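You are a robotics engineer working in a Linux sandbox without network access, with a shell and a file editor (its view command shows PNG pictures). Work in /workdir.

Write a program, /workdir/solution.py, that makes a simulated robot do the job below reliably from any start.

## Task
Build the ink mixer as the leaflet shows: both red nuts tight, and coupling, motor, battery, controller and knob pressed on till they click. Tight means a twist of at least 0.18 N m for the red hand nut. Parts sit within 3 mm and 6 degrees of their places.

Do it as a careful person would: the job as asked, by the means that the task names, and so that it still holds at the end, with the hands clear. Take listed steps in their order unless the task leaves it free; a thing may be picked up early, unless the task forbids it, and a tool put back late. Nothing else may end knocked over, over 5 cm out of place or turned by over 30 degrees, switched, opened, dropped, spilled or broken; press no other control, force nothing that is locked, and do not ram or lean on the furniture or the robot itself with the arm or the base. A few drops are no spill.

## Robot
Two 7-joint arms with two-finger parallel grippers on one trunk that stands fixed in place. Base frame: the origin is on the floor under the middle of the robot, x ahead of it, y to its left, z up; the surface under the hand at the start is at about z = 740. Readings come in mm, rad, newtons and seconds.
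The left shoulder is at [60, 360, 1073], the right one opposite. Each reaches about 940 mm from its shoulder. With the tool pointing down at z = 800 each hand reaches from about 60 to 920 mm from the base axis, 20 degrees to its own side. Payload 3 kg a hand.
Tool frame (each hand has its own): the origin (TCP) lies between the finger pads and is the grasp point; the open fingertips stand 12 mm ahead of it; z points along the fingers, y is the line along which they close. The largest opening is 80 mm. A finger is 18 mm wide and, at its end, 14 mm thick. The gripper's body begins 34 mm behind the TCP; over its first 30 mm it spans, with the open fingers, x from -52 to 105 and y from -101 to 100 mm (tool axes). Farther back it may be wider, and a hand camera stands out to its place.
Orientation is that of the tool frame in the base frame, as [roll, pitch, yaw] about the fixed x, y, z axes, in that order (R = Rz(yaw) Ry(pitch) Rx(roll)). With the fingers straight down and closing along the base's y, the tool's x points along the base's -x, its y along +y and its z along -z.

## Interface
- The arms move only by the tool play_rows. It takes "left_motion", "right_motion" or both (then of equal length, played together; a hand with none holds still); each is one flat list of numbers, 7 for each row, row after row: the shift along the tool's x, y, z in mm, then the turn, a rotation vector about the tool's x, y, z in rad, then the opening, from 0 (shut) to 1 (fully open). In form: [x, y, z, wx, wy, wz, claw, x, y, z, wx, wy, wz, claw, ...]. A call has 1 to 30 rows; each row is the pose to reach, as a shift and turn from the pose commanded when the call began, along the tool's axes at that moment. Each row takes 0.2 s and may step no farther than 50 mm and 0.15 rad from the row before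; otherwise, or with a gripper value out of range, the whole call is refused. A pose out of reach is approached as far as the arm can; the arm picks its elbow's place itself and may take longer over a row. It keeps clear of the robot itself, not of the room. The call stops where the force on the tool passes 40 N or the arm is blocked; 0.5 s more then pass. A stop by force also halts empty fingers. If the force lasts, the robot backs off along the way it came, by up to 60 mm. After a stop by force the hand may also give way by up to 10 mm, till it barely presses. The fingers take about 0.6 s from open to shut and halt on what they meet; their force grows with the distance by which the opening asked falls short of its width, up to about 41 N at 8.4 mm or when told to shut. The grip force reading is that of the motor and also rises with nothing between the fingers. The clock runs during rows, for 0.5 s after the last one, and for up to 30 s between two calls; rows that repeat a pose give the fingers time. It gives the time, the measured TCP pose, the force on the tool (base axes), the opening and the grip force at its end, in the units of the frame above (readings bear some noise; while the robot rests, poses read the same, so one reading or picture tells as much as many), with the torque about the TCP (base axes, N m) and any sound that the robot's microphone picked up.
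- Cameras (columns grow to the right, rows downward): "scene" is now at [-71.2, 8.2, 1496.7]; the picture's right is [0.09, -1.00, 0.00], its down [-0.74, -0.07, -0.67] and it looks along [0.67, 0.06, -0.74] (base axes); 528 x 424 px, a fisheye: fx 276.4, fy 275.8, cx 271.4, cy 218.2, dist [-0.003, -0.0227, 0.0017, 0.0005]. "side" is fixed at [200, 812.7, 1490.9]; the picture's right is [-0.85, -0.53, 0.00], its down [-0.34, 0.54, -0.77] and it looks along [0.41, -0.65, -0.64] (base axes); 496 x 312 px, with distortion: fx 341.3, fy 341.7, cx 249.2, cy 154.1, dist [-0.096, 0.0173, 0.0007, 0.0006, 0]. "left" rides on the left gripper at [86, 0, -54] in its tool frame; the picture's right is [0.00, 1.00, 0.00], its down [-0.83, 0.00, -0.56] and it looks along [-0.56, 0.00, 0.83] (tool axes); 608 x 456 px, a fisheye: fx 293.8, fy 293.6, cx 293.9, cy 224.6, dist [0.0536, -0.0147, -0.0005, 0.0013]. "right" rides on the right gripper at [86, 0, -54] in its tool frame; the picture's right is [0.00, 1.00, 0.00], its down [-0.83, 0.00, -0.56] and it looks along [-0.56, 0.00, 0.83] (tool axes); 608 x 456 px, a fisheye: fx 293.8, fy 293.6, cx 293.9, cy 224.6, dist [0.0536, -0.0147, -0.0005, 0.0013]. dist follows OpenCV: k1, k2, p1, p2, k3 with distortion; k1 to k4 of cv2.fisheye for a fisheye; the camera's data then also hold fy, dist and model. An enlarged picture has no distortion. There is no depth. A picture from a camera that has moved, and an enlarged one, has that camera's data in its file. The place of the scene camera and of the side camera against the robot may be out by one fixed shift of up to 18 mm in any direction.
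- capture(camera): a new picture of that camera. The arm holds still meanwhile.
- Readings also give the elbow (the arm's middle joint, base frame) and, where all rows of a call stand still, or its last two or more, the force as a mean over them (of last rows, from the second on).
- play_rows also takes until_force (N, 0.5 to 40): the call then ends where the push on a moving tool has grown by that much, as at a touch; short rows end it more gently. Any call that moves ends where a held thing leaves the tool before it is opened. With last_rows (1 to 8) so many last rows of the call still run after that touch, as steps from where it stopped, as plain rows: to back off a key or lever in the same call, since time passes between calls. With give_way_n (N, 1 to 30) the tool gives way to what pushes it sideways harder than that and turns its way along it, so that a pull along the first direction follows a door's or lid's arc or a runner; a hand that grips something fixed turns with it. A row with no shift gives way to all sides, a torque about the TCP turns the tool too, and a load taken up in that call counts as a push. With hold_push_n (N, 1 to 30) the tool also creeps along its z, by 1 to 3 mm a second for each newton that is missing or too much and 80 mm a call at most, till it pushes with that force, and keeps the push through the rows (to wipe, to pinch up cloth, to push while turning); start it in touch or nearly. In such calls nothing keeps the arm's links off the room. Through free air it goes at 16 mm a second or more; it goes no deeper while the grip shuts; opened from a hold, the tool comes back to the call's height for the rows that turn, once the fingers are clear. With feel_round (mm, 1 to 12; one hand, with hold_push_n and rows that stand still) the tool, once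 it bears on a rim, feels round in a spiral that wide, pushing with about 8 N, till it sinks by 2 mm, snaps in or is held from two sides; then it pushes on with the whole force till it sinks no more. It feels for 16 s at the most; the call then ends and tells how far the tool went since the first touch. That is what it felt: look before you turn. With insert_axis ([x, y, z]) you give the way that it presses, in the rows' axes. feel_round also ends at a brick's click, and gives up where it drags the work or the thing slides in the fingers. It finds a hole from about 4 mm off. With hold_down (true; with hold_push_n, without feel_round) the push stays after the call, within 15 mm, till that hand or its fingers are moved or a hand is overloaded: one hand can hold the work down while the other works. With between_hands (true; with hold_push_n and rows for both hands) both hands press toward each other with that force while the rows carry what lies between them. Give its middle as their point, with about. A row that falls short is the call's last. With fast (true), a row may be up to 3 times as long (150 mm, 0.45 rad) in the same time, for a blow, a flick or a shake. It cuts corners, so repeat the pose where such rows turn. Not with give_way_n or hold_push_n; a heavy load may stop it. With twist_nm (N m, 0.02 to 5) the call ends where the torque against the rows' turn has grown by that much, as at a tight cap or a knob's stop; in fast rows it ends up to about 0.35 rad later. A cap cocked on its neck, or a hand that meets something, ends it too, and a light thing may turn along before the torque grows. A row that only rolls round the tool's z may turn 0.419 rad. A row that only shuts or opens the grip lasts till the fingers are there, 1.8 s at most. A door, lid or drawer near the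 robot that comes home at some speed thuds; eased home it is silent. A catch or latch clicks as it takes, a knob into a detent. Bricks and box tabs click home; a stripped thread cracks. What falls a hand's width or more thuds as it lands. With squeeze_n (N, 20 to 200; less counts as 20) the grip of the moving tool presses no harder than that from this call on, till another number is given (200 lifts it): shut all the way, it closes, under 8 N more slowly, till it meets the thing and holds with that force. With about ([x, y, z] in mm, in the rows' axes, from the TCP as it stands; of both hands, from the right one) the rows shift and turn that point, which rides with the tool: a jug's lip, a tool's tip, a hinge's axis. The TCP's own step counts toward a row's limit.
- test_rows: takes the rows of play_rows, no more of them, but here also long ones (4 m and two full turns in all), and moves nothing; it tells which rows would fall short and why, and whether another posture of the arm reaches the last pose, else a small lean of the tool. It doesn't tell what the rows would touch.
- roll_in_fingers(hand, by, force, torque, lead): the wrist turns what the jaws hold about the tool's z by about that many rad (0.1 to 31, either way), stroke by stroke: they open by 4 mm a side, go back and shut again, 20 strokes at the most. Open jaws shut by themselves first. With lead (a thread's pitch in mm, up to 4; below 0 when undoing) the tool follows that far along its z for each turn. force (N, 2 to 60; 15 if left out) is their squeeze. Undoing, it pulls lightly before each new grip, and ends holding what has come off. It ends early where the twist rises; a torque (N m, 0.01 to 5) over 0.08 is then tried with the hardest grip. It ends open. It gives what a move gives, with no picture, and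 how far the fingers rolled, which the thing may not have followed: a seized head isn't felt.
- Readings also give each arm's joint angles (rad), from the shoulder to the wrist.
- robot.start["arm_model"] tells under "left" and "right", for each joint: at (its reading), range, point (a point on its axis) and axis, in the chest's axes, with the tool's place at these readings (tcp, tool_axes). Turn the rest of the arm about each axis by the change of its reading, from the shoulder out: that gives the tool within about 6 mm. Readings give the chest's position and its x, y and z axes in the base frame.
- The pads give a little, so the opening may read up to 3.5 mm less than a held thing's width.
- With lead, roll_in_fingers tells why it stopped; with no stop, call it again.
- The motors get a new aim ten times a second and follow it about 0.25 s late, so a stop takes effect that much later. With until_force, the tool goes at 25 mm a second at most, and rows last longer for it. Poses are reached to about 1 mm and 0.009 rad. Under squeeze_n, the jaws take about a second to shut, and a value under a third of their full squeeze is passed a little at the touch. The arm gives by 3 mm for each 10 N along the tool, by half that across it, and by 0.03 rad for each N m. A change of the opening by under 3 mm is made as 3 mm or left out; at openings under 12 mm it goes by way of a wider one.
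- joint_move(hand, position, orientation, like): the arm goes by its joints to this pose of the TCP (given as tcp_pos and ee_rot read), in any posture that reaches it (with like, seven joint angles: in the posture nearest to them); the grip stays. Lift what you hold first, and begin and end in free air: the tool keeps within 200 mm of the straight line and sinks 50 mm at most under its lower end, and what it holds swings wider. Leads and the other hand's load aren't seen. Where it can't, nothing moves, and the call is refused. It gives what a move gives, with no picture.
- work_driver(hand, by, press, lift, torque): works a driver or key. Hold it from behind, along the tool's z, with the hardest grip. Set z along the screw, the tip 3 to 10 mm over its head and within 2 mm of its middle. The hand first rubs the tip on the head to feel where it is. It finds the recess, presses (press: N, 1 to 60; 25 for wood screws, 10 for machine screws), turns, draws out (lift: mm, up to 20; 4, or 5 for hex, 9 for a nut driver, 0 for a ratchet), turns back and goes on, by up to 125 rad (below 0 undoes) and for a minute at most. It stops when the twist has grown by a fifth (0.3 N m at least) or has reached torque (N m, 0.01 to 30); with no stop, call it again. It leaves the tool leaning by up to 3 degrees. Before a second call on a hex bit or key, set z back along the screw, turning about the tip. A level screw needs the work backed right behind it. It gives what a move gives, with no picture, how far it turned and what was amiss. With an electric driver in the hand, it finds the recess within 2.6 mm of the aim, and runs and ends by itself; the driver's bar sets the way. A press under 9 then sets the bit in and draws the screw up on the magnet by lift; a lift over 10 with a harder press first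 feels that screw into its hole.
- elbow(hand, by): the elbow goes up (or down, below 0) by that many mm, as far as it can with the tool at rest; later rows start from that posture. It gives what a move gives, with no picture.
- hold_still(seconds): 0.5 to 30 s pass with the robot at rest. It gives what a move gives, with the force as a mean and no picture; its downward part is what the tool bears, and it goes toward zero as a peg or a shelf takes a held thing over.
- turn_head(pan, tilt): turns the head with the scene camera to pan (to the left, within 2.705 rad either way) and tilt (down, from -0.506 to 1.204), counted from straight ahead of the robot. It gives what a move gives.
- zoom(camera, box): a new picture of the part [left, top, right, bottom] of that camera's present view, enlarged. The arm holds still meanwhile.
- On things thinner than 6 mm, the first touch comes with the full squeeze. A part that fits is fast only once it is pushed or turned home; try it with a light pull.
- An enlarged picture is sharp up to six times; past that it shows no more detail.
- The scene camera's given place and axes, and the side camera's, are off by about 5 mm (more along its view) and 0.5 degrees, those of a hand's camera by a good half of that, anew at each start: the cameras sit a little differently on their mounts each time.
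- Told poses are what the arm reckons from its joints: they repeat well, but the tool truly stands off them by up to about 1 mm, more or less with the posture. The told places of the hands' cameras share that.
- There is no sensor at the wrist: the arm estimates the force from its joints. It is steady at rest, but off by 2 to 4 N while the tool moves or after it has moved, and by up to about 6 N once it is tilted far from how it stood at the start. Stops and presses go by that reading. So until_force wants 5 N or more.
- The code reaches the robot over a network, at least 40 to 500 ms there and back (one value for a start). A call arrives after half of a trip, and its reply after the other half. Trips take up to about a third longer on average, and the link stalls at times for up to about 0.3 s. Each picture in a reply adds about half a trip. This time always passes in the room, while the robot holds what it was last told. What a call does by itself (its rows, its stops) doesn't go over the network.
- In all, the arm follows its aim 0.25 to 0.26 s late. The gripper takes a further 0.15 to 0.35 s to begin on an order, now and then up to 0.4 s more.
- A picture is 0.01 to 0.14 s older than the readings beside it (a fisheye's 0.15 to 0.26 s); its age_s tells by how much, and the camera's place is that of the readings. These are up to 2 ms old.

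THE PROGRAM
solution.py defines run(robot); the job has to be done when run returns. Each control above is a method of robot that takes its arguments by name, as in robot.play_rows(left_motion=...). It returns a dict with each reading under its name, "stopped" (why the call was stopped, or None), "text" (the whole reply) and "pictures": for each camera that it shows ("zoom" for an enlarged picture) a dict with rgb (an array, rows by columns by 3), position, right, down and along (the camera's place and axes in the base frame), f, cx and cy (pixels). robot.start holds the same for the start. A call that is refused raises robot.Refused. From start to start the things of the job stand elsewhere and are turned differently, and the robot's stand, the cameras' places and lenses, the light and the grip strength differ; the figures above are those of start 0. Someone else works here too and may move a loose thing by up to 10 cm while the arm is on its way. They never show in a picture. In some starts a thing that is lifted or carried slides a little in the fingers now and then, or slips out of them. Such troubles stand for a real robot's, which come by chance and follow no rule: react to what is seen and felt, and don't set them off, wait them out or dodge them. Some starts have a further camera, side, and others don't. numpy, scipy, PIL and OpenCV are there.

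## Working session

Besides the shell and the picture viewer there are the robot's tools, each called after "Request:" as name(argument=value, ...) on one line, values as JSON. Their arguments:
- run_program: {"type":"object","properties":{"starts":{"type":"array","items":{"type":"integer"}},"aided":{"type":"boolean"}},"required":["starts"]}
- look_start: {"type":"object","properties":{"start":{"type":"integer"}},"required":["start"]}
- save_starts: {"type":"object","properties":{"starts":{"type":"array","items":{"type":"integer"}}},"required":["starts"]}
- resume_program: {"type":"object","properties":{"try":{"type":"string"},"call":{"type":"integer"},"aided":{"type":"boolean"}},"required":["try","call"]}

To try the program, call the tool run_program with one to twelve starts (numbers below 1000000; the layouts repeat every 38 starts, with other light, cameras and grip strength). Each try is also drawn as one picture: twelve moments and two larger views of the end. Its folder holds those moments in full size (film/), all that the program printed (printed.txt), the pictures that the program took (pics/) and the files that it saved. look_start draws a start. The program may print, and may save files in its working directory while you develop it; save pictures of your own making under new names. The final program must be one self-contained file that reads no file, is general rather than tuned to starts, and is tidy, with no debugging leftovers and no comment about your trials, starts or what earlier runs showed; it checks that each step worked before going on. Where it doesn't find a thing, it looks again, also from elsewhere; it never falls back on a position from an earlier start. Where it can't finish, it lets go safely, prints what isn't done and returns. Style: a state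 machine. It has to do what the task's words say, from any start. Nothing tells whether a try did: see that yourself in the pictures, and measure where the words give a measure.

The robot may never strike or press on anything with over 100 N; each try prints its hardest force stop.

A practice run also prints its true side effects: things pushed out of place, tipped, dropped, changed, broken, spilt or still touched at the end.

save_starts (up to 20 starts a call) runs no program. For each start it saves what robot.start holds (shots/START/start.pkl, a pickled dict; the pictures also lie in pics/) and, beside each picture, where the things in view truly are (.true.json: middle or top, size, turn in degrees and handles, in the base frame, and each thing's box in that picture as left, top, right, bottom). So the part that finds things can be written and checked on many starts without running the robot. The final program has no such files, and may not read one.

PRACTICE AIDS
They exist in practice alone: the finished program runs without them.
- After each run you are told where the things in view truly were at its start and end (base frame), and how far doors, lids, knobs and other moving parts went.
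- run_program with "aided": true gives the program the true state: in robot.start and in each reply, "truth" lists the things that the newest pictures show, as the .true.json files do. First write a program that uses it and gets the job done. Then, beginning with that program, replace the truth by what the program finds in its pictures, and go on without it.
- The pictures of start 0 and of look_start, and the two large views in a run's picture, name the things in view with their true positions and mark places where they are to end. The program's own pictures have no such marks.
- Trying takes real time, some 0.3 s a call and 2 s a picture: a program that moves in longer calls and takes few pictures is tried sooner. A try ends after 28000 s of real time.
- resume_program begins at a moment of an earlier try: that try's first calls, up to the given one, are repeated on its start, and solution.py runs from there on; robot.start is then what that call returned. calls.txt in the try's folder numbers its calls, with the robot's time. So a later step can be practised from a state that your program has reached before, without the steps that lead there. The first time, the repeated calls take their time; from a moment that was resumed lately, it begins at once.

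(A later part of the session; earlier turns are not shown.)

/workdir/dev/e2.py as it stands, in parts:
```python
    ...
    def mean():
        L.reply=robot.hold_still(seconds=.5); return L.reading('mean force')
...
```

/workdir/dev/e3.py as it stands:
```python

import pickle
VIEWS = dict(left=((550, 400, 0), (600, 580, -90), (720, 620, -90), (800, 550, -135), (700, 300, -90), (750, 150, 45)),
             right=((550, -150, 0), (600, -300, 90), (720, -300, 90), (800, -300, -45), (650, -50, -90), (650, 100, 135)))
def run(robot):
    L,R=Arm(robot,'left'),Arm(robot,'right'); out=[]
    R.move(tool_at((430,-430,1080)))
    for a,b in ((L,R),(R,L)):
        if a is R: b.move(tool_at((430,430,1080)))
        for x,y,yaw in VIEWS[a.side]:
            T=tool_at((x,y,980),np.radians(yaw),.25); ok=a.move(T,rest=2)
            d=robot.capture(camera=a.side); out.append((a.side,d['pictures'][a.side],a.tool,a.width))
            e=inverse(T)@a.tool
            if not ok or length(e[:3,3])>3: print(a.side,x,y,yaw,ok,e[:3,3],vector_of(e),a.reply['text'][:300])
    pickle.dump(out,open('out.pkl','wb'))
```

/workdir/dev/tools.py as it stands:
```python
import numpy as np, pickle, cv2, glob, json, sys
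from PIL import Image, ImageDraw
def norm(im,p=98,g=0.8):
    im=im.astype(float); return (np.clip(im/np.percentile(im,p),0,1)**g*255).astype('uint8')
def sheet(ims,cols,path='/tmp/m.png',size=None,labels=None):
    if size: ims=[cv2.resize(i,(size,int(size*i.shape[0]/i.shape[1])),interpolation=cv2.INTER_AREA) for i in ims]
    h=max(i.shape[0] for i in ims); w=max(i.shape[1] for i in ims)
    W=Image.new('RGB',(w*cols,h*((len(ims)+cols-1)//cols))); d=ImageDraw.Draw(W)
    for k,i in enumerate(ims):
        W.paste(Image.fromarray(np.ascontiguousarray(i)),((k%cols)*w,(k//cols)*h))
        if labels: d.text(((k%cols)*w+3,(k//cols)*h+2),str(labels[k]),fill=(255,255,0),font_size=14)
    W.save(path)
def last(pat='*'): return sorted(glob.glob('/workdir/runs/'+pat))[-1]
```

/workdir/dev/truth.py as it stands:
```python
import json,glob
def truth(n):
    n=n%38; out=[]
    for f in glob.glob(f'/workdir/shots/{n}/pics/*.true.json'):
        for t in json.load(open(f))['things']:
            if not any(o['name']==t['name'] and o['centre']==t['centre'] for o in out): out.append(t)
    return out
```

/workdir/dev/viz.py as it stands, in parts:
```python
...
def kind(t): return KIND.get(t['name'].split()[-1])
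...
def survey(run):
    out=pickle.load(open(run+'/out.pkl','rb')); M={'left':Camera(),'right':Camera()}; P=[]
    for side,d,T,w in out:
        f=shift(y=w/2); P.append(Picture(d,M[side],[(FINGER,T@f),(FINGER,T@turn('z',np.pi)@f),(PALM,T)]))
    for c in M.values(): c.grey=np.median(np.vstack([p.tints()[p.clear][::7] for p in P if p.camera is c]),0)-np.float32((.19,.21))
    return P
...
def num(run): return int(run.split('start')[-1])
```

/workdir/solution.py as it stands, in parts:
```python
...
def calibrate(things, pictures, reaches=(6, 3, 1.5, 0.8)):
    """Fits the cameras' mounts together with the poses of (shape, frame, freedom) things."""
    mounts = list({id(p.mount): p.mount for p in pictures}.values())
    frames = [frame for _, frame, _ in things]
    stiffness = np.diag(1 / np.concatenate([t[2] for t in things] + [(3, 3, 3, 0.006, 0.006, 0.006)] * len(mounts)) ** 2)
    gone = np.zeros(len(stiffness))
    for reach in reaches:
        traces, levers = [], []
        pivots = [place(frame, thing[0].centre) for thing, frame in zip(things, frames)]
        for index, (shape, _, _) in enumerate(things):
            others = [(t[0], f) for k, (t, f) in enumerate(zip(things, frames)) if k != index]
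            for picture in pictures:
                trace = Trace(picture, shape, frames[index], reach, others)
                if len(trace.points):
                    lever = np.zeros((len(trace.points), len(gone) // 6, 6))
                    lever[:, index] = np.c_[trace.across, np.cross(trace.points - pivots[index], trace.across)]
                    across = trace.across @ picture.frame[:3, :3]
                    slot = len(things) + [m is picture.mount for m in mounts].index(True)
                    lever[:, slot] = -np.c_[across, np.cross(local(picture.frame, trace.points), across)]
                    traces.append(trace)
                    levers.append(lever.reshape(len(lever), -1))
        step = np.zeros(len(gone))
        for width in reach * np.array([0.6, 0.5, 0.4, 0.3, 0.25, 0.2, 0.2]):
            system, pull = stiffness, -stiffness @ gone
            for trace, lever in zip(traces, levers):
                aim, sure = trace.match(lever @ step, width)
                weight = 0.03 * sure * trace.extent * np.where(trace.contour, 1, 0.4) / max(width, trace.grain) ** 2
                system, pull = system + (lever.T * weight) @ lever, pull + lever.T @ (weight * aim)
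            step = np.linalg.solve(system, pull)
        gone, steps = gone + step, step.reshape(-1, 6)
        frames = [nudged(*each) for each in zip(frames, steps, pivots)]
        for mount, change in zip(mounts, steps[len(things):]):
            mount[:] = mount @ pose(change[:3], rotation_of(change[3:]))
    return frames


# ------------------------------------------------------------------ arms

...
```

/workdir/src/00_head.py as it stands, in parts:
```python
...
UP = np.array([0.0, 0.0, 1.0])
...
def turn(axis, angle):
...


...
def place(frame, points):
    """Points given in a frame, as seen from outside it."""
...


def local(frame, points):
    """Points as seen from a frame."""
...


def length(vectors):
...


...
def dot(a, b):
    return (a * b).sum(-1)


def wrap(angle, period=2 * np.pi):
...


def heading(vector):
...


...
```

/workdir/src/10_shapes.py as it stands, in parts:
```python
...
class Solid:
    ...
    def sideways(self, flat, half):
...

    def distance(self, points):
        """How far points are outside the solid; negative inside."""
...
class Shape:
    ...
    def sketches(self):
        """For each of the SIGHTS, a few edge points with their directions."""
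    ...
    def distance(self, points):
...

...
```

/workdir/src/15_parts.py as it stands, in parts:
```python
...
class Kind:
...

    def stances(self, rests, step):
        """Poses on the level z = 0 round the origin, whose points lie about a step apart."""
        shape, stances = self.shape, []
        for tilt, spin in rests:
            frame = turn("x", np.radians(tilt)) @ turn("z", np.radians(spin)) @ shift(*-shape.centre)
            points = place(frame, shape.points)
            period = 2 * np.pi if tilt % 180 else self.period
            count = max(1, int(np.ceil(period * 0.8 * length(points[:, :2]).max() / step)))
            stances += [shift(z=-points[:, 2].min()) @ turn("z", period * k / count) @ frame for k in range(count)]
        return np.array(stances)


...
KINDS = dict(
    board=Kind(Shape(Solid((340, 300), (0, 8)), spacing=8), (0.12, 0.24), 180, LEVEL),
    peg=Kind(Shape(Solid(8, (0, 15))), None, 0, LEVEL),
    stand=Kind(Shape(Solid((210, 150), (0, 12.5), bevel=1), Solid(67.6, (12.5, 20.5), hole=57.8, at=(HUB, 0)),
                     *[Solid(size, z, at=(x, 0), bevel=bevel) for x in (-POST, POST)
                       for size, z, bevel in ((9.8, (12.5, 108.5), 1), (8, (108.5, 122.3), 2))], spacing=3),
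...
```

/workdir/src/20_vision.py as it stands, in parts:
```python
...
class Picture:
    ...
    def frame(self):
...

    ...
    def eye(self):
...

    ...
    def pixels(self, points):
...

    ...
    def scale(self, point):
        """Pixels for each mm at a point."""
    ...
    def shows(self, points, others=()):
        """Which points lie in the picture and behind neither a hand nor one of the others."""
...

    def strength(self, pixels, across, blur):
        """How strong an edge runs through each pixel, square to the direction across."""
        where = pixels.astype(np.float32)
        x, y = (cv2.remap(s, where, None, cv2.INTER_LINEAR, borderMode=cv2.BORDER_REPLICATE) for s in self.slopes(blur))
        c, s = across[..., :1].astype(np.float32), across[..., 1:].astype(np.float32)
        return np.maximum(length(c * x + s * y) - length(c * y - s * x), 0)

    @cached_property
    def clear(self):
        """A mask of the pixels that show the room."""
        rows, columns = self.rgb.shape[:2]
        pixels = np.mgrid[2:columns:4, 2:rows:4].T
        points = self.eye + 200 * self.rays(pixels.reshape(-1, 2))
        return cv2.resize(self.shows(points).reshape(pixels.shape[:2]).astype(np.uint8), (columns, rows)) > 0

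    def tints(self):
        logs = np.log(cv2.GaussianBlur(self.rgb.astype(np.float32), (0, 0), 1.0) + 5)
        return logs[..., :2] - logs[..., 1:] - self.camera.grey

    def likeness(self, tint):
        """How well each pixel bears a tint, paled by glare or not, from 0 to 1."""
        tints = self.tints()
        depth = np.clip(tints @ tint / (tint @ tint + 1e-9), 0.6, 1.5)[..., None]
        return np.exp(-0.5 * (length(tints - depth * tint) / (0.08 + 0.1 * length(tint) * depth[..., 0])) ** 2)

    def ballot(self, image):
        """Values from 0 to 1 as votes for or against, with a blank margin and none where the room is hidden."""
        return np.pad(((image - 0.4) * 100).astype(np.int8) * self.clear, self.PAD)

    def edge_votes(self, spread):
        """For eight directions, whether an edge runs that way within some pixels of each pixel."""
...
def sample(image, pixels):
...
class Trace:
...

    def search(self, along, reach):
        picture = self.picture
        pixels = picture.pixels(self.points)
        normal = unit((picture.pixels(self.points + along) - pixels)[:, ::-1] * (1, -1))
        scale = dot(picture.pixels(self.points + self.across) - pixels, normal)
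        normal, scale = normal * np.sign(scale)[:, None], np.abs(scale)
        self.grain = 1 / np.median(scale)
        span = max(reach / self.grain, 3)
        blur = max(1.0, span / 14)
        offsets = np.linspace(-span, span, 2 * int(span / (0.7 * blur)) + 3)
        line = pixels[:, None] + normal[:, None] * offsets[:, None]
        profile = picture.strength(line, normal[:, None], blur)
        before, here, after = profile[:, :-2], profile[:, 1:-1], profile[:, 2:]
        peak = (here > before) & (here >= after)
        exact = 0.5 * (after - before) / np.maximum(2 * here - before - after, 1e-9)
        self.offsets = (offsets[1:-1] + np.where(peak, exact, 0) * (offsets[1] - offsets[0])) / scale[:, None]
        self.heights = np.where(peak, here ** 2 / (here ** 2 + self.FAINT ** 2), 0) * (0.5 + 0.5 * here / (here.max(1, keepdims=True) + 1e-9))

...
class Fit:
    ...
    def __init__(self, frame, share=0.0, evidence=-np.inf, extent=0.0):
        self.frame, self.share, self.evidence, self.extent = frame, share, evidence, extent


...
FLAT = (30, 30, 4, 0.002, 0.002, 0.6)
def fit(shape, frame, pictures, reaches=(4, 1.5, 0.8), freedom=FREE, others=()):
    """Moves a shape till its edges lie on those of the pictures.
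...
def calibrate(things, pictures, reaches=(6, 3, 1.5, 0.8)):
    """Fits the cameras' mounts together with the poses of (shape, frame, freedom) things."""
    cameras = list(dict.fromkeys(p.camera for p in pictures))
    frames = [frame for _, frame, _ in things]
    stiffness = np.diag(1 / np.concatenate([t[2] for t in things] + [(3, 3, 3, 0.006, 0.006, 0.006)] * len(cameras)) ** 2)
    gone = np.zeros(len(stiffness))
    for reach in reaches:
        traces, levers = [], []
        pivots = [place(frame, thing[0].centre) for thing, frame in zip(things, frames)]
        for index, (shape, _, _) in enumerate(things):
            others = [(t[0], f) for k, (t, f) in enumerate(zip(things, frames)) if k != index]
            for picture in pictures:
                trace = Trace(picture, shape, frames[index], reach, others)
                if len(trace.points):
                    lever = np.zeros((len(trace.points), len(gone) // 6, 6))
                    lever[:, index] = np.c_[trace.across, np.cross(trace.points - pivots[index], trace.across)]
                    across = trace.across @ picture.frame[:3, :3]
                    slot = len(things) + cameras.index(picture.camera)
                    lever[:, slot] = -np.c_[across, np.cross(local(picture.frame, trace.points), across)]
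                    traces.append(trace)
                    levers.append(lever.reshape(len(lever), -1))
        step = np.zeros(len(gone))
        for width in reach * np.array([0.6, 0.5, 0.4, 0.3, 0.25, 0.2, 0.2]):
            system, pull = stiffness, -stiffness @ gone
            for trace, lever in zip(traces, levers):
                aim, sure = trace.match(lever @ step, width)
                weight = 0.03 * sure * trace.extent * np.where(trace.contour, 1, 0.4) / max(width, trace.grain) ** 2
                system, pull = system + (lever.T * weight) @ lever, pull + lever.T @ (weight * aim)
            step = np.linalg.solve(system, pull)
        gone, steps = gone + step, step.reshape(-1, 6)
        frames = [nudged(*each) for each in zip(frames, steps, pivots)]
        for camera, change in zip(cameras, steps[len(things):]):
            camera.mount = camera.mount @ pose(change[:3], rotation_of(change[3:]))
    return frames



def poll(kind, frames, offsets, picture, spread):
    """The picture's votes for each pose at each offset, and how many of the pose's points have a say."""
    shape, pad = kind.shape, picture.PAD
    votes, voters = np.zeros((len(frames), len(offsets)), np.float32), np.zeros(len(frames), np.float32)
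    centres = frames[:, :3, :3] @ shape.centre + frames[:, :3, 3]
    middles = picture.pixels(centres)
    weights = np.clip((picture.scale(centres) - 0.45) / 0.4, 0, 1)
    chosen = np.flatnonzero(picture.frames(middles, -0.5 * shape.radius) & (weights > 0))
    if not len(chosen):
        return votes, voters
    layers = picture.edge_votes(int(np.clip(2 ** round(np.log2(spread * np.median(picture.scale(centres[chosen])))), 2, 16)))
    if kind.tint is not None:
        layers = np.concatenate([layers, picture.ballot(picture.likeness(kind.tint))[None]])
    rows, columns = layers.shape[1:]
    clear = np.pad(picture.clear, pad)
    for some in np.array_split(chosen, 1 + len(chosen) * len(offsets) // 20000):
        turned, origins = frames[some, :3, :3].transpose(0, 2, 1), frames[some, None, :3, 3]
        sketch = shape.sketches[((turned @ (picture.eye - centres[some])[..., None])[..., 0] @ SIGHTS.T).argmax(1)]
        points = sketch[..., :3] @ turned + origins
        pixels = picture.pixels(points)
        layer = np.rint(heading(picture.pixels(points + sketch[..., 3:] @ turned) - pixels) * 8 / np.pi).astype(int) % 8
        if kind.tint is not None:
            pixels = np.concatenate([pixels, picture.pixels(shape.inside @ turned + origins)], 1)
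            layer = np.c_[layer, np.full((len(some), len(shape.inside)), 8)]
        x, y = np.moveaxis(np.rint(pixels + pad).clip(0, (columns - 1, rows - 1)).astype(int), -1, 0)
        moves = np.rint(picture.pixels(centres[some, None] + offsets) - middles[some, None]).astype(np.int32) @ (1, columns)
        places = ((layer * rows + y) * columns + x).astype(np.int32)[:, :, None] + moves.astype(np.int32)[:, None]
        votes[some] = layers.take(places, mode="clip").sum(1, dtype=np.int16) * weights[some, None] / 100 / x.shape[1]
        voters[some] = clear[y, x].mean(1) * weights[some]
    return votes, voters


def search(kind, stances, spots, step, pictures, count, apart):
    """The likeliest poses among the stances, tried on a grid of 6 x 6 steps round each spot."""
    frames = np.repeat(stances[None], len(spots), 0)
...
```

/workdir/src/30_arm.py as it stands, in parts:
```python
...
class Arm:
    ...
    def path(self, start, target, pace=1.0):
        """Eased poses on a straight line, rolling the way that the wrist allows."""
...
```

View /tmp/m.png

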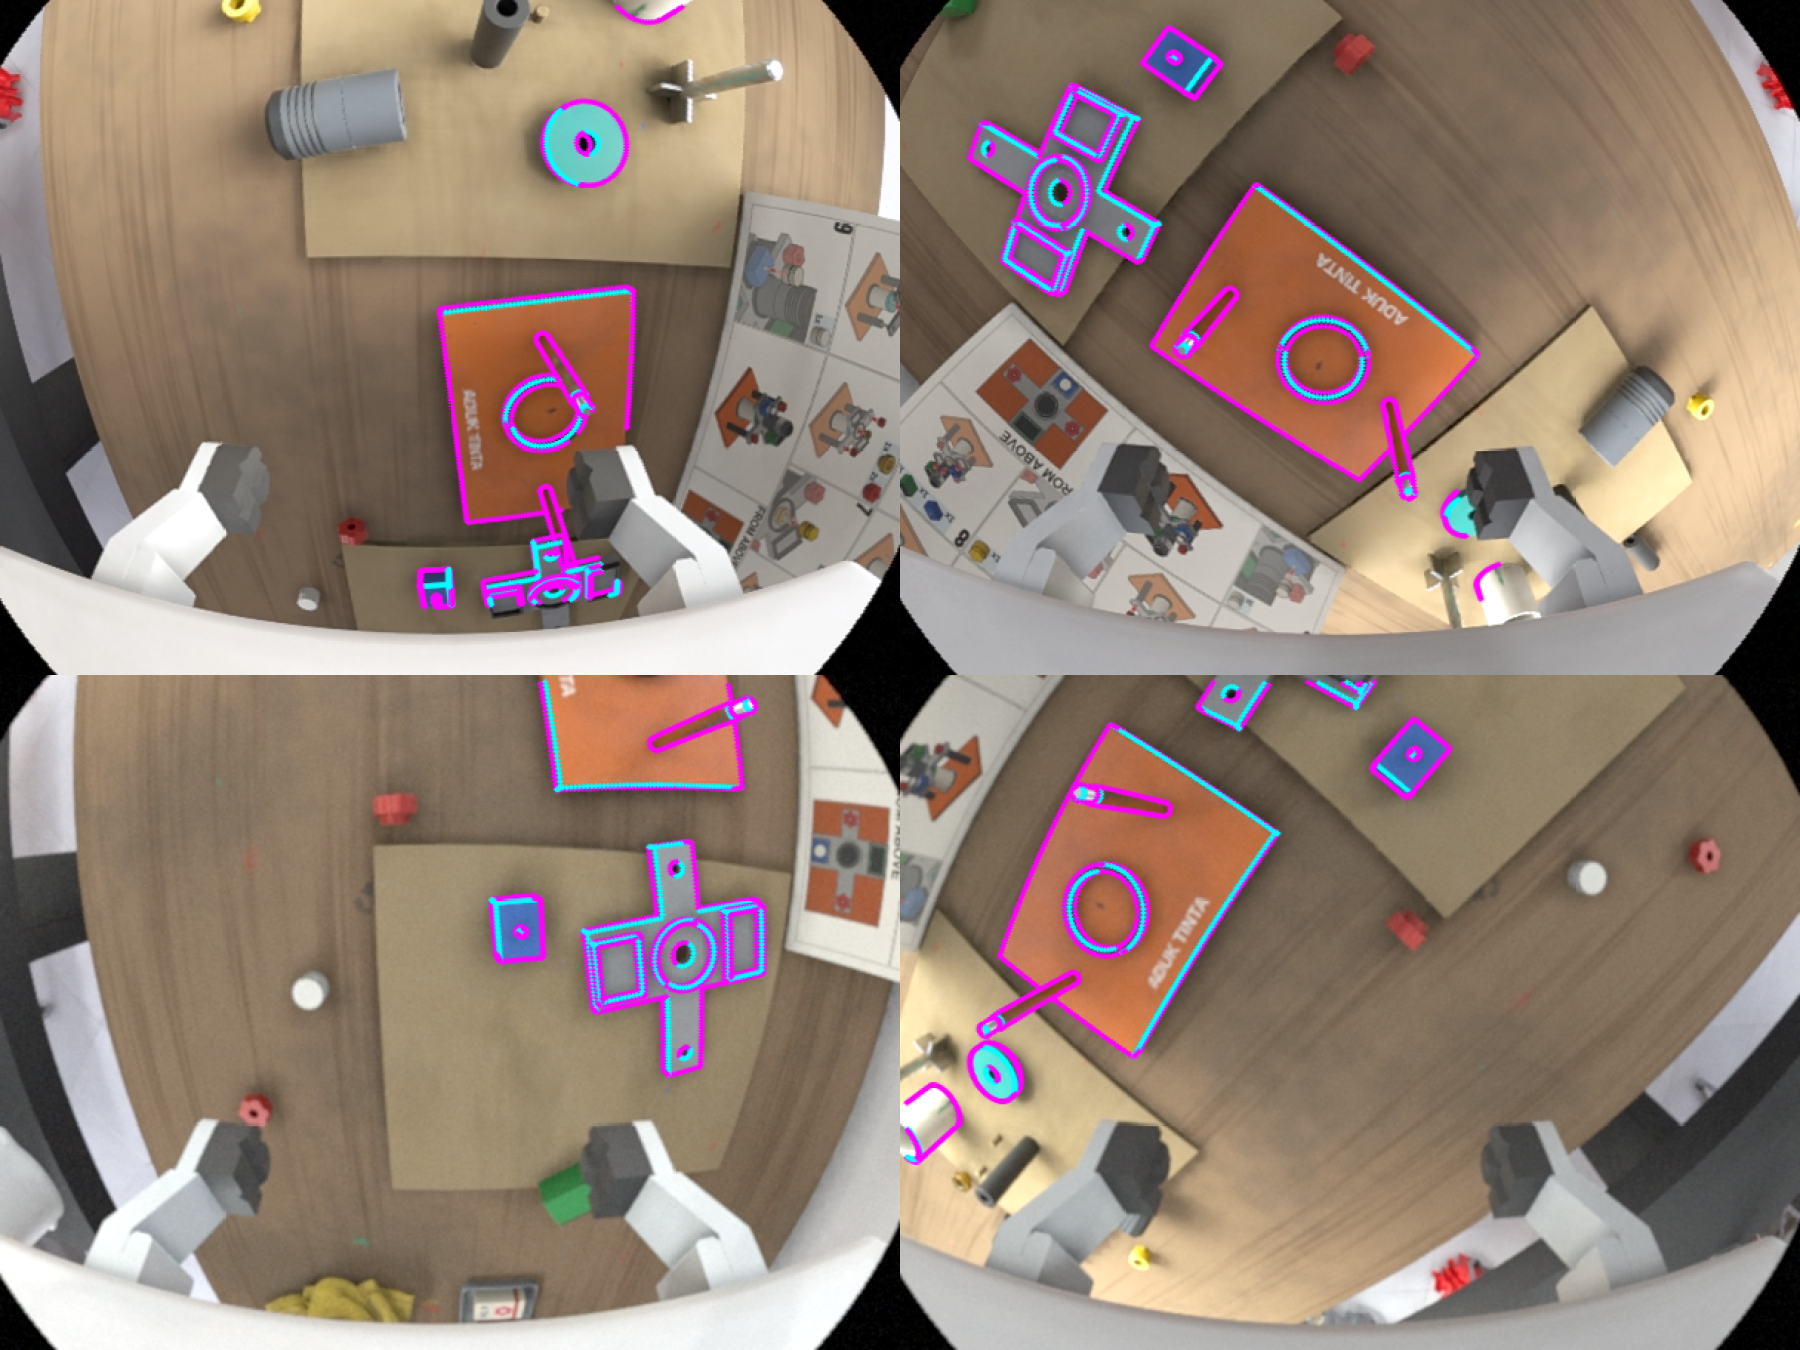

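```bash
cd /workdir && python3 - <<'E'
s=open('/workdir/src/20_vision.py').read()
a=s.index("    def tints(self):"); b=s.index("    def ballot(self")
s=s[:a]+'''    @cached_property
    def ratios(self):
        logs = np.log(cv2.GaussianBlur(self.rgb.astype(np.float32), (0, 0), 1.0) + 5)
        return logs[..., :2] - logs[..., 1:]

    def likeness(self, tint, pixels=None):
        """How well pixels bear a tint, paled by glare or not, from 0 to 1."""
        tints = (self.ratios if pixels is None else sample(self.ratios, pixels)) - self.camera.grey
        depth = np.clip(dot(tints, tint) / (tint @ tint + 1e-9), 0.6, 1.5)
        return np.exp(-0.5 * (length(tints - depth[..., None] * tint) / (0.08 + 0.1 * length(tint) * depth)) ** 2)

    def say(self, points):
        """How much the picture counts at some points, by their nearness."""
        return np.clip((self.scale(points) - 0.45) / 0.4, 0, 1)

'''+s[b:]
s=s.replace("weights = np.clip((picture.scale(centres) - 0.45) / 0.4, 0, 1)","weights = picture.say(centres)")
a=s.index("def search(")
s=s[:a]+'''def tinted_spots(kind, spots, pictures):
    """The spots near which most pictures show the kind's tint."""
    votes = np.zeros(len(spots))
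    for picture in pictures:
        near = cv2.dilate(cv2.blur(picture.likeness(kind.tint) * picture.clear, (5, 5)), np.ones((41, 41)))
        points = spots + 10 * UP
        votes += (sample(near, picture.pixels(points)) - 0.4) * picture.shows(points) * picture.say(points)
    return spots[votes > 0]


def search(kind, stances, spots, step, pictures):
    """Tries the stances on a grid of 6 x 6 steps round each spot. Gives poses, the likeliest first."""
    frames = np.repeat(stances[None], len(spots), 0)
    frames[..., :3, 3] += spots[:, None]
    frames = frames.reshape(-1, 4, 4)
    offsets = (np.mgrid[:6, :6, :1].reshape(3, -1).T - (2.5, 2.5, 0)) * step
    votes, voters = np.zeros((len(frames), len(offsets)), np.float32), 0.7
    for picture in pictures:
        more = poll(kind, frames, offsets, picture, 0.7 * step)
        votes, voters = votes + more[0], voters + more[1]
    frames[:, :3, 3] += offsets[votes.argmax(1)]
    return frames[np.argsort(-votes.max(1) / voters)]


def distinct(kind, frames, count, apart, turned=np.inf):
    """The first few poses whose middles lie some mm apart, or that are turned against each other."""
    found = []
    while len(frames) and len(found) < count:
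        found.append(frames[0])
        middles = frames[:, :3, :3] @ kind.shape.centre + frames[:, :3, 3]
        frames = frames[(length((middles - middles[0])[:, :2]) > apart) | (kind.angle(frames, frames[0]) > turned)]
    return found


def appraise(kind, frame, pictures, others=(), **options):
    """Fits a pose and scores it by its edges and its colour."""
    pictures = [p for p in pictures if p.say(place(frame, kind.shape.centre)) > 0.2]
    result = fit(kind.shape, frame, pictures, others=others, **options)
    inside = place(result.frame, kind.shape.inside)
    if kind.tint is not None and result.extent:
        likes = np.concatenate([p.likeness(kind.tint, p.pixels(inside))[p.shows(inside, others)] for p in pictures])
        result.colour = likes.sum() / (len(likes) + 1)
    return result
'''
s=s.replace("self.frame, self.share, self.evidence, self.extent = frame, share, evidence, extent","self.frame, self.share, self.evidence, self.extent = frame, share, evidence, extent\n        self.colour = 0.6")
open('/workdir/src/20_vision.py','w').write(s)
s=open('/workdir/src/15_parts.py').read()
s=s.replace('''    def stances(self''','''    def angle(self, frames, other):
        """By how much poses are turned against another one, symmetry apart."""
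        tilt = np.arccos(np.clip(frames[..., :3, 2] @ other[:3, 2], -1, 1))
        spin = wrap(heading(frames[..., :3, 0] @ other[:3, :3]), self.period) if self.period > 1.1 else 0
        return np.hypot(tilt, spin)

    def stances(self''')
open('/workdir/src/15_parts.py','w').write(s)
s=open('/workdir/dev/viz.py').read()
s=s.replace("p.tints()[p.clear]","p.ratios[p.clear]")
open('/workdir/dev/viz.py','w').write(s)
E
cat > dev/m8.py <<'E'
import sys,time; sys.path.insert(0,'/workdir/dev')
from viz import *
def grid(step,z): 
    g=np.mgrid[384:950:step,-470:760:step].reshape(2,-1).T; return np.c_[g,np.full(len(g),float(z))]
for r in sys.argv[1:]:
    t00=time.time(); P=survey(r); T=truth(num(r)); print(r)
    K=KINDS['stand']; F=distinct(K,search(K,K.stances(K.rests,12),tinted_spots(K,grid(48,740),P),8,P),1,50)
    cams=list(dict.fromkeys(p.camera for p in P)); best=None
    for f in (F[0],F[0]@turn('z',np.pi)):
        for c in cams: c.mount=np.eye(4)
        f=calibrate([(K.shape,f,(10,10,.3,.001,.001,.1))],P,(12,8,5,3,1.5))[0]; a=appraise(K,f,P,reaches=(1.5,),freedom=FLAT)
        if best is None or a.evidence>best[0].evidence: best=a,[c.mount for c in cams]
        print('  stand %.2f'%a.share,end='')
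    for c,m in zip(cams,best[1]): c.mount=m
    print([c.mount[:3,3].round(1) for c in cams],'%.1f'%(time.time()-t00))
    stand=best[0].frame; K=KINDS['board']
    st=np.array([turn('z',a) for a in np.radians(np.arange(-10,10.1,2))])
    boards=[appraise(K,f,P,reaches=(6,3,1.5),freedom=(10,10,.2,.001,.001,.1)) for f in distinct(K,search(K,st,grid(24,740),4,P),3,250)]
    print('  boards',[(b.frame[:2,3].round().tolist(),round(b.share,2)) for b in boards]); boards=[b.frame for b in boards[:2]]
    g=grid(24,740); d=np.min([K.shape.distance(local(b,g+4*UP)) if False else K.shape.solids[0].sideways(local(b,g)[:,:2],K.shape.solids[0].half) for b in boards],0)
    spots=np.vstack([g[d>-15],g[d<20]+8*UP])
    for k,K in KINDS.items():
        if k in('peg','board','stand'): continue
        t0=time.time(); sh=K.shape
        F=distinct(K,search(K,K.stances(K.rests,6),spots if K.tint is None else tinted_spots(K,spots,P),4,P),4,max(20,sh.radius*.6)); t1=time.time()
        fs=[appraise(K,f,P,reaches=(6,3,1.5)) for f in F]
        tc=[np.array(t['centre']) for t in T if kind(t)==k]
        print('  ',k,'%.1f'%(t1-t0),' '.join('[%.0f s%.2f c%.2f e%.0f]'%(min(length(place(f.frame,sh.centre)-c) for c in tc),f.share,f.colour,f.evidence) for f in fs))
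    print('  total %.0f'%(time.time()-t00))
E
export OMP_NUM_THREADS=1; python3 dev/m8.py runs/010_start26 > /tmp/a & python3 dev/m8.py runs/010_start14; wait; cat /tmp/a
```

```text
Traceback (most recent call last):
  File "/workdir/dev/m8.py", line 2, in <module>
    from viz import *
  File "/workdir/dev/viz.py", line 9, in <module>
    G=load(); globals().update({k:v for k,v in G.items() if not k.startswith('__')})
  File "/workdir/dev/viz.py", line 7, in load
    exec(compile(open(f).read(),f,'exec'),g)
         ~~~~~~~^^^^^^^^^^^^^^^^^^^^^^^^^
  File "/workdir/src/20_vision.py", line 152
    """The spots near which most pictures show the kind's tint."""
    ^^^^^^^^^^^^^^^^^^^^^^^^^^^^^^^^^^^^^^^^^^^^^^^^^^^^^^^^^^^^^^
IndentationError: expected an indented block after function definition on line 151
Traceback (most recent call last):
  File "/workdir/dev/m8.py", line 2, in <module>
    from viz import *
  File "/workdir/dev/viz.py", line 9, in <module>
    G=load(); globals().update({k:v for k,v in G.items() if not k.startswith('__')})
  File "/workdir/dev/viz.py", line 7, in load
    exec(compile(open(f).read(),f,'exec'),g)
         ~~~~~~~^^^^^^^^^^^^^^^^^^^^^^^^^
  File "/workdir/src/20_vision.py", line 152
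    """The spots near which most pictures show the kind's tint."""
    ^^^^^^^^^^^^^^^^^^^^^^^^^^^^^^^^^^^^^^^^^^^^^^^^^^^^^^^^^^^^^^
IndentationError: expected an indented block after function definition on line 151
```

```bash
cd /workdir && which git; python3 - <<'E'
s=open('/workdir/src/20_vision.py').read()
a=s.index("    def tinted_spots"); head,tail=s[:a],s[a+4:]
old=open('/workdir/solution.py').read()
mid=old[old.index("    def search(self, along"):old.index("# ------------------------------------------------------------------ arms")].rstrip()+"\n"
mid=mid.replace("mounts = list({id(p.mount): p.mount for p in pictures}.values())","cameras = list(dict.fromkeys(p.camera for p in pictures))")
mid=mid.replace("* len(mounts))","* len(cameras))")
mid=mid.replace("slot = len(things) + [m is picture.mount for m in mounts].index(True)","slot = len(things) + cameras.index(picture.camera)")
mid=mid.replace('''        for mount, change in zip(mounts, steps[len(things):]):
            mount[:] = mount @ pose''','''        for camera, change in zip(cameras, steps[len(things):]):
            camera.mount = camera.mount @ pose''')
mid=mid.replace("self.frame, self.share, self.evidence, self.extent = frame, share, evidence, extent","self.frame, self.share, self.evidence, self.extent = frame, share, evidence, extent\n        self.colour = 0.6")
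poll='''

def poll(kind, frames, offsets, picture, spread):
    """The picture's votes for each pose at each offset, and how many of the pose's points have a say."""
    shape, pad = kind.shape, picture.PAD
    votes, voters = np.zeros((len(frames), len(offsets)), np.float32), np.zeros(len(frames), np.float32)
    centres = frames[:, :3, :3] @ shape.centre + frames[:, :3, 3]
    middles, weights = picture.pixels(centres), picture.say(centres)
    chosen = np.flatnonzero(picture.frames(middles, -0.5 * shape.radius) & (weights > 0))
    if not len(chosen):
        return votes, voters
    layers = picture.edge_votes(int(np.clip(2 ** round(np.log2(spread * np.median(picture.scale(centres[chosen])))), 2, 16)))
    if kind.tint is not None:
        layers = np.concatenate([layers, picture.ballot(picture.likeness(kind.tint))[None]])
    rows, columns = layers.shape[1:]
    clear = np.pad(picture.clear, pad)
    for some in np.array_split(chosen, 1 + len(chosen) * len(offsets) // 20000):
        turned, origins = frames[some, :3, :3].transpose(0, 2, 1), frames[some, None, :3, 3]
        sketch = shape.sketches[((turned @ (picture.eye - centres[some])[..., None])[..., 0] @ SIGHTS.T).argmax(1)]
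        points = sketch[..., :3] @ turned + origins
        pixels = picture.pixels(points)
        layer = np.rint(heading(picture.pixels(points + sketch[..., 3:] @ turned) - pixels) * 8 / np.pi).astype(int) % 8
        if kind.tint is not None:
            pixels = np.concatenate([pixels, picture.pixels(shape.inside @ turned + origins)], 1)
            layer = np.c_[layer, np.full((len(some), len(shape.inside)), 8)]
        x, y = np.moveaxis(np.rint(pixels + pad).clip(0, (columns - 1, rows - 1)).astype(int), -1, 0)
        moves = np.rint(picture.pixels(centres[some, None] + offsets) - middles[some, None]).astype(np.int32) @ (1, columns)
        places = ((layer * rows + y) * columns + x).astype(np.int32)[:, :, None] + moves.astype(np.int32)[:, None]
        votes[some] = layers.take(places, mode="clip").sum(1, dtype=np.int16) * weights[some, None] / 100 / x.shape[1]
        voters[some] = clear[y, x].mean(1) * weights[some]
    return votes, voters


'''
open('/workdir/src/20_vision.py','w').write(head+mid+poll+tail)
E
mkdir -p bak; cat > dev/bk.sh <<'E'
#!/bin/bash
# keep a copy of the sources, then build
d=/workdir/bak/$(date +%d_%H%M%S); mkdir -p $d; cp /workdir/src/*.py $d/; cat /workdir/src/*.py $@ > /workdir/solution.py
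E
chmod +x dev/bk.sh; dev/bk.sh dev/e3.py
export OMP_NUM_THREADS=1; python3 dev/m8.py runs/010_start26 > /tmp/a & python3 dev/m8.py runs/010_start14; wait; cat /tmp/a
```

```text
runs/010_start14
  stand 0.76  stand 0.57[array([-0.1,  3.3,  0.7]), array([-0.6,  0.2,  0.6])] 3.0
  boards [([773.0, -230.0], np.float64(0.74)), ([780.0, 364.0], np.float64(0.63)), ([784.0, 64.0], np.float64(0.37))]
   beaker 2.0 [1 s0.70 c0.91 e573] [626 s0.36 c0.46 e-65] [624 s0.37 c0.50 e-41] [608 s0.29 c0.44 e-178]
   paddle 9.1 [2 s0.44 c0.60 e54] [744 s0.34 c0.60 e-106] [451 s0.32 c0.60 e-125] [581 s0.23 c0.60 e-213]
   lid 0.6 [1 s0.59 c0.70 e269] [30 s0.25 c0.56 e-237] [22 s0.22 c0.58 e-333] [32 s0.21 c0.54 e-265]
   spacer 2.0 [2 s0.58 c0.60 e187] [1 s0.60 c0.67 e220] [565 s0.46 c0.41 e71] [624 s0.34 c0.63 e-56]
   bridge 3.6 [0 s0.68 c0.97 e2748] [82 s0.19 c0.60 e-1947] [63 s0.17 c0.66 e-2257] [65 s0.21 c0.59 e-1491]
   bush 0.5 [2 s0.70 c0.94 e282] [82 s0.42 c0.55 e17] [78 s0.23 c0.16 e-123] [72 s0.24 c0.34 e-107]
   nut 0.6 [1 s0.73 c0.94 e218] [1 s0.71 c0.95 e199] [25 s0.24 c0.01 e-96] [55 s0.22 c0.00 e-121]
   coupling 0.6 [86 s0.46 c0.70 e60] [4 s0.42 c0.94 e12] [63 s0.26 c0.01 e-99] [46 s0.20 c0.01 e-99]
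   motor 2.1 [512 s0.35 c0.87 e-179] [2 s0.49 c0.92 e342] [514 s0.31 c0.89 e-298] [495 s0.34 c0.89 e-227]
   battery 0.6 [3 s0.65 c0.96 e315] [21 s0.39 c0.52 e-14] [38 s0.37 c0.05 e-36] [37 s0.31 c0.08 e-114]
   controller 0.9 [1 s0.81 c0.94 e472] [29 s0.20 c0.56 e-229] [22 s0.20 c0.61 e-222] [393 s0.22 c0.09 e-157]
   knob 1.0 [1 s0.69 c0.96 e228] [201 s0.42 c0.61 e17] [875 s0.39 c0.75 e-2] [874 s0.42 c0.76 e10]
  total 32
runs/010_start26
  stand 0.71  stand 0.58[array([ 5.8,  2. , -1.6]), array([3.2, 1.8, 3.7])] 3.0
  boards [([780.0, 465.0], np.float64(0.72)), ([780.0, -124.0], np.float64(0.67)), ([857.0, 765.0], np.float64(0.43))]
   beaker 2.3 [1 s0.70 c0.82 e350] [992 s0.50 c0.72 e96] [1007 s0.29 c0.70 e-103] [235 s0.48 c0.36 e136]
   paddle 8.9 [2 s0.51 c0.60 e208] [288 s0.31 c0.60 e-144] [436 s0.49 c0.60 e115] [371 s0.26 c0.60 e-184]
   lid 0.6 [1 s0.67 c0.81 e407] [31 s0.18 c0.55 e-332] [31 s0.20 c0.48 e-276] [37 s0.19 c0.30 e-262]
   spacer 2.2 [0 s0.62 c0.53 e225] [1 s0.65 c0.84 e228] [942 s0.46 c0.66 e41] [908 s0.52 c0.69 e107]
   bridge 4.3 [1 s0.63 c0.96 e2318] [78 s0.20 c0.68 e-1805] [68 s0.17 c0.61 e-2522] [65 s0.20 c0.52 e-1674]
   bush 0.7 [1 s0.62 c0.60 e102] [254 s0.43 c0.53 e33] [1114 s0.39 c0.80 e-5] [1085 s0.30 c0.73 e-57]
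   nut 0.7 [2 s0.63 c0.96 e141] [1 s0.56 c0.96 e170] [383 s0.47 c0.15 e34] [376 s0.40 c0.01 e1]
   coupling 0.7 [1 s0.67 c0.83 e233] [251 s0.50 c0.46 e52] [978 s0.34 c0.91 e-33] [954 s0.33 c0.87 e-47]
   motor 2.5 [1 s0.52 c0.94 e483] [878 s0.39 c0.28 e-21] [494 s0.27 c0.84 e-490] [516 s0.28 c0.83 e-421]
   battery 0.7 [3 s0.74 c0.97 e461] [24 s0.25 c0.57 e-239] [37 s0.30 c0.03 e-134] [32 s0.18 c0.53 e-278]
   controller 0.7 [1 s0.72 c0.92 e417] [21 s0.25 c0.69 e-211] [19 s0.20 c0.71 e-276] [45 s0.20 c0.13 e-249]
   knob 1.1 [1 s0.69 c0.97 e183] [722 s0.38 c0.79 e-9] [416 s0.34 c0.75 e-34] [791 s0.32 c0.79 e-46]
  total 33which: no git in (/usr/local/sbin:/usr/local/bin:/usr/sbin:/usr/bin:/sbin:/bin)
```

```bash
cd /workdir && cat > dev/m10.py <<'E'
import sys,time; sys.path.insert(0,'/workdir/dev')
from viz import *
ims=[]
for r in sys.argv[1:]:
    P=survey(r)
    g=np.mgrid[200:1150:5,-750:950:5].transpose(1,2,0); sh=g.shape[:2]; pts=np.c_[g.reshape(-1,2),np.full(sh[0]*sh[1],743.)]
    votes=0;n=0;best=0
    for p in P:
        px=p.pixels(pts).reshape(*sh,2).astype(np.float32); w=(p.shows(pts)*np.clip((p.scale(pts)-.35)/.4,0,1)).reshape(sh)
        l=cv2.remap(p.likeness(np.float32((.16,.23))).astype(np.float32),px,None,cv2.INTER_LINEAR)
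        votes=votes+l*w; n=n+w; best=np.maximum(best,l*(w>.2))
    m=votes/(n+1e-3)
    ims.append((np.dstack([m,best,np.minimum(n/3,1)])[::-1,::-1]*255).astype('uint8'))
sheet(ims,2,size=800)
E
python3 dev/m10.py runs/010_start{26,14,13,37,22,24}
```

```text
(no output)
```

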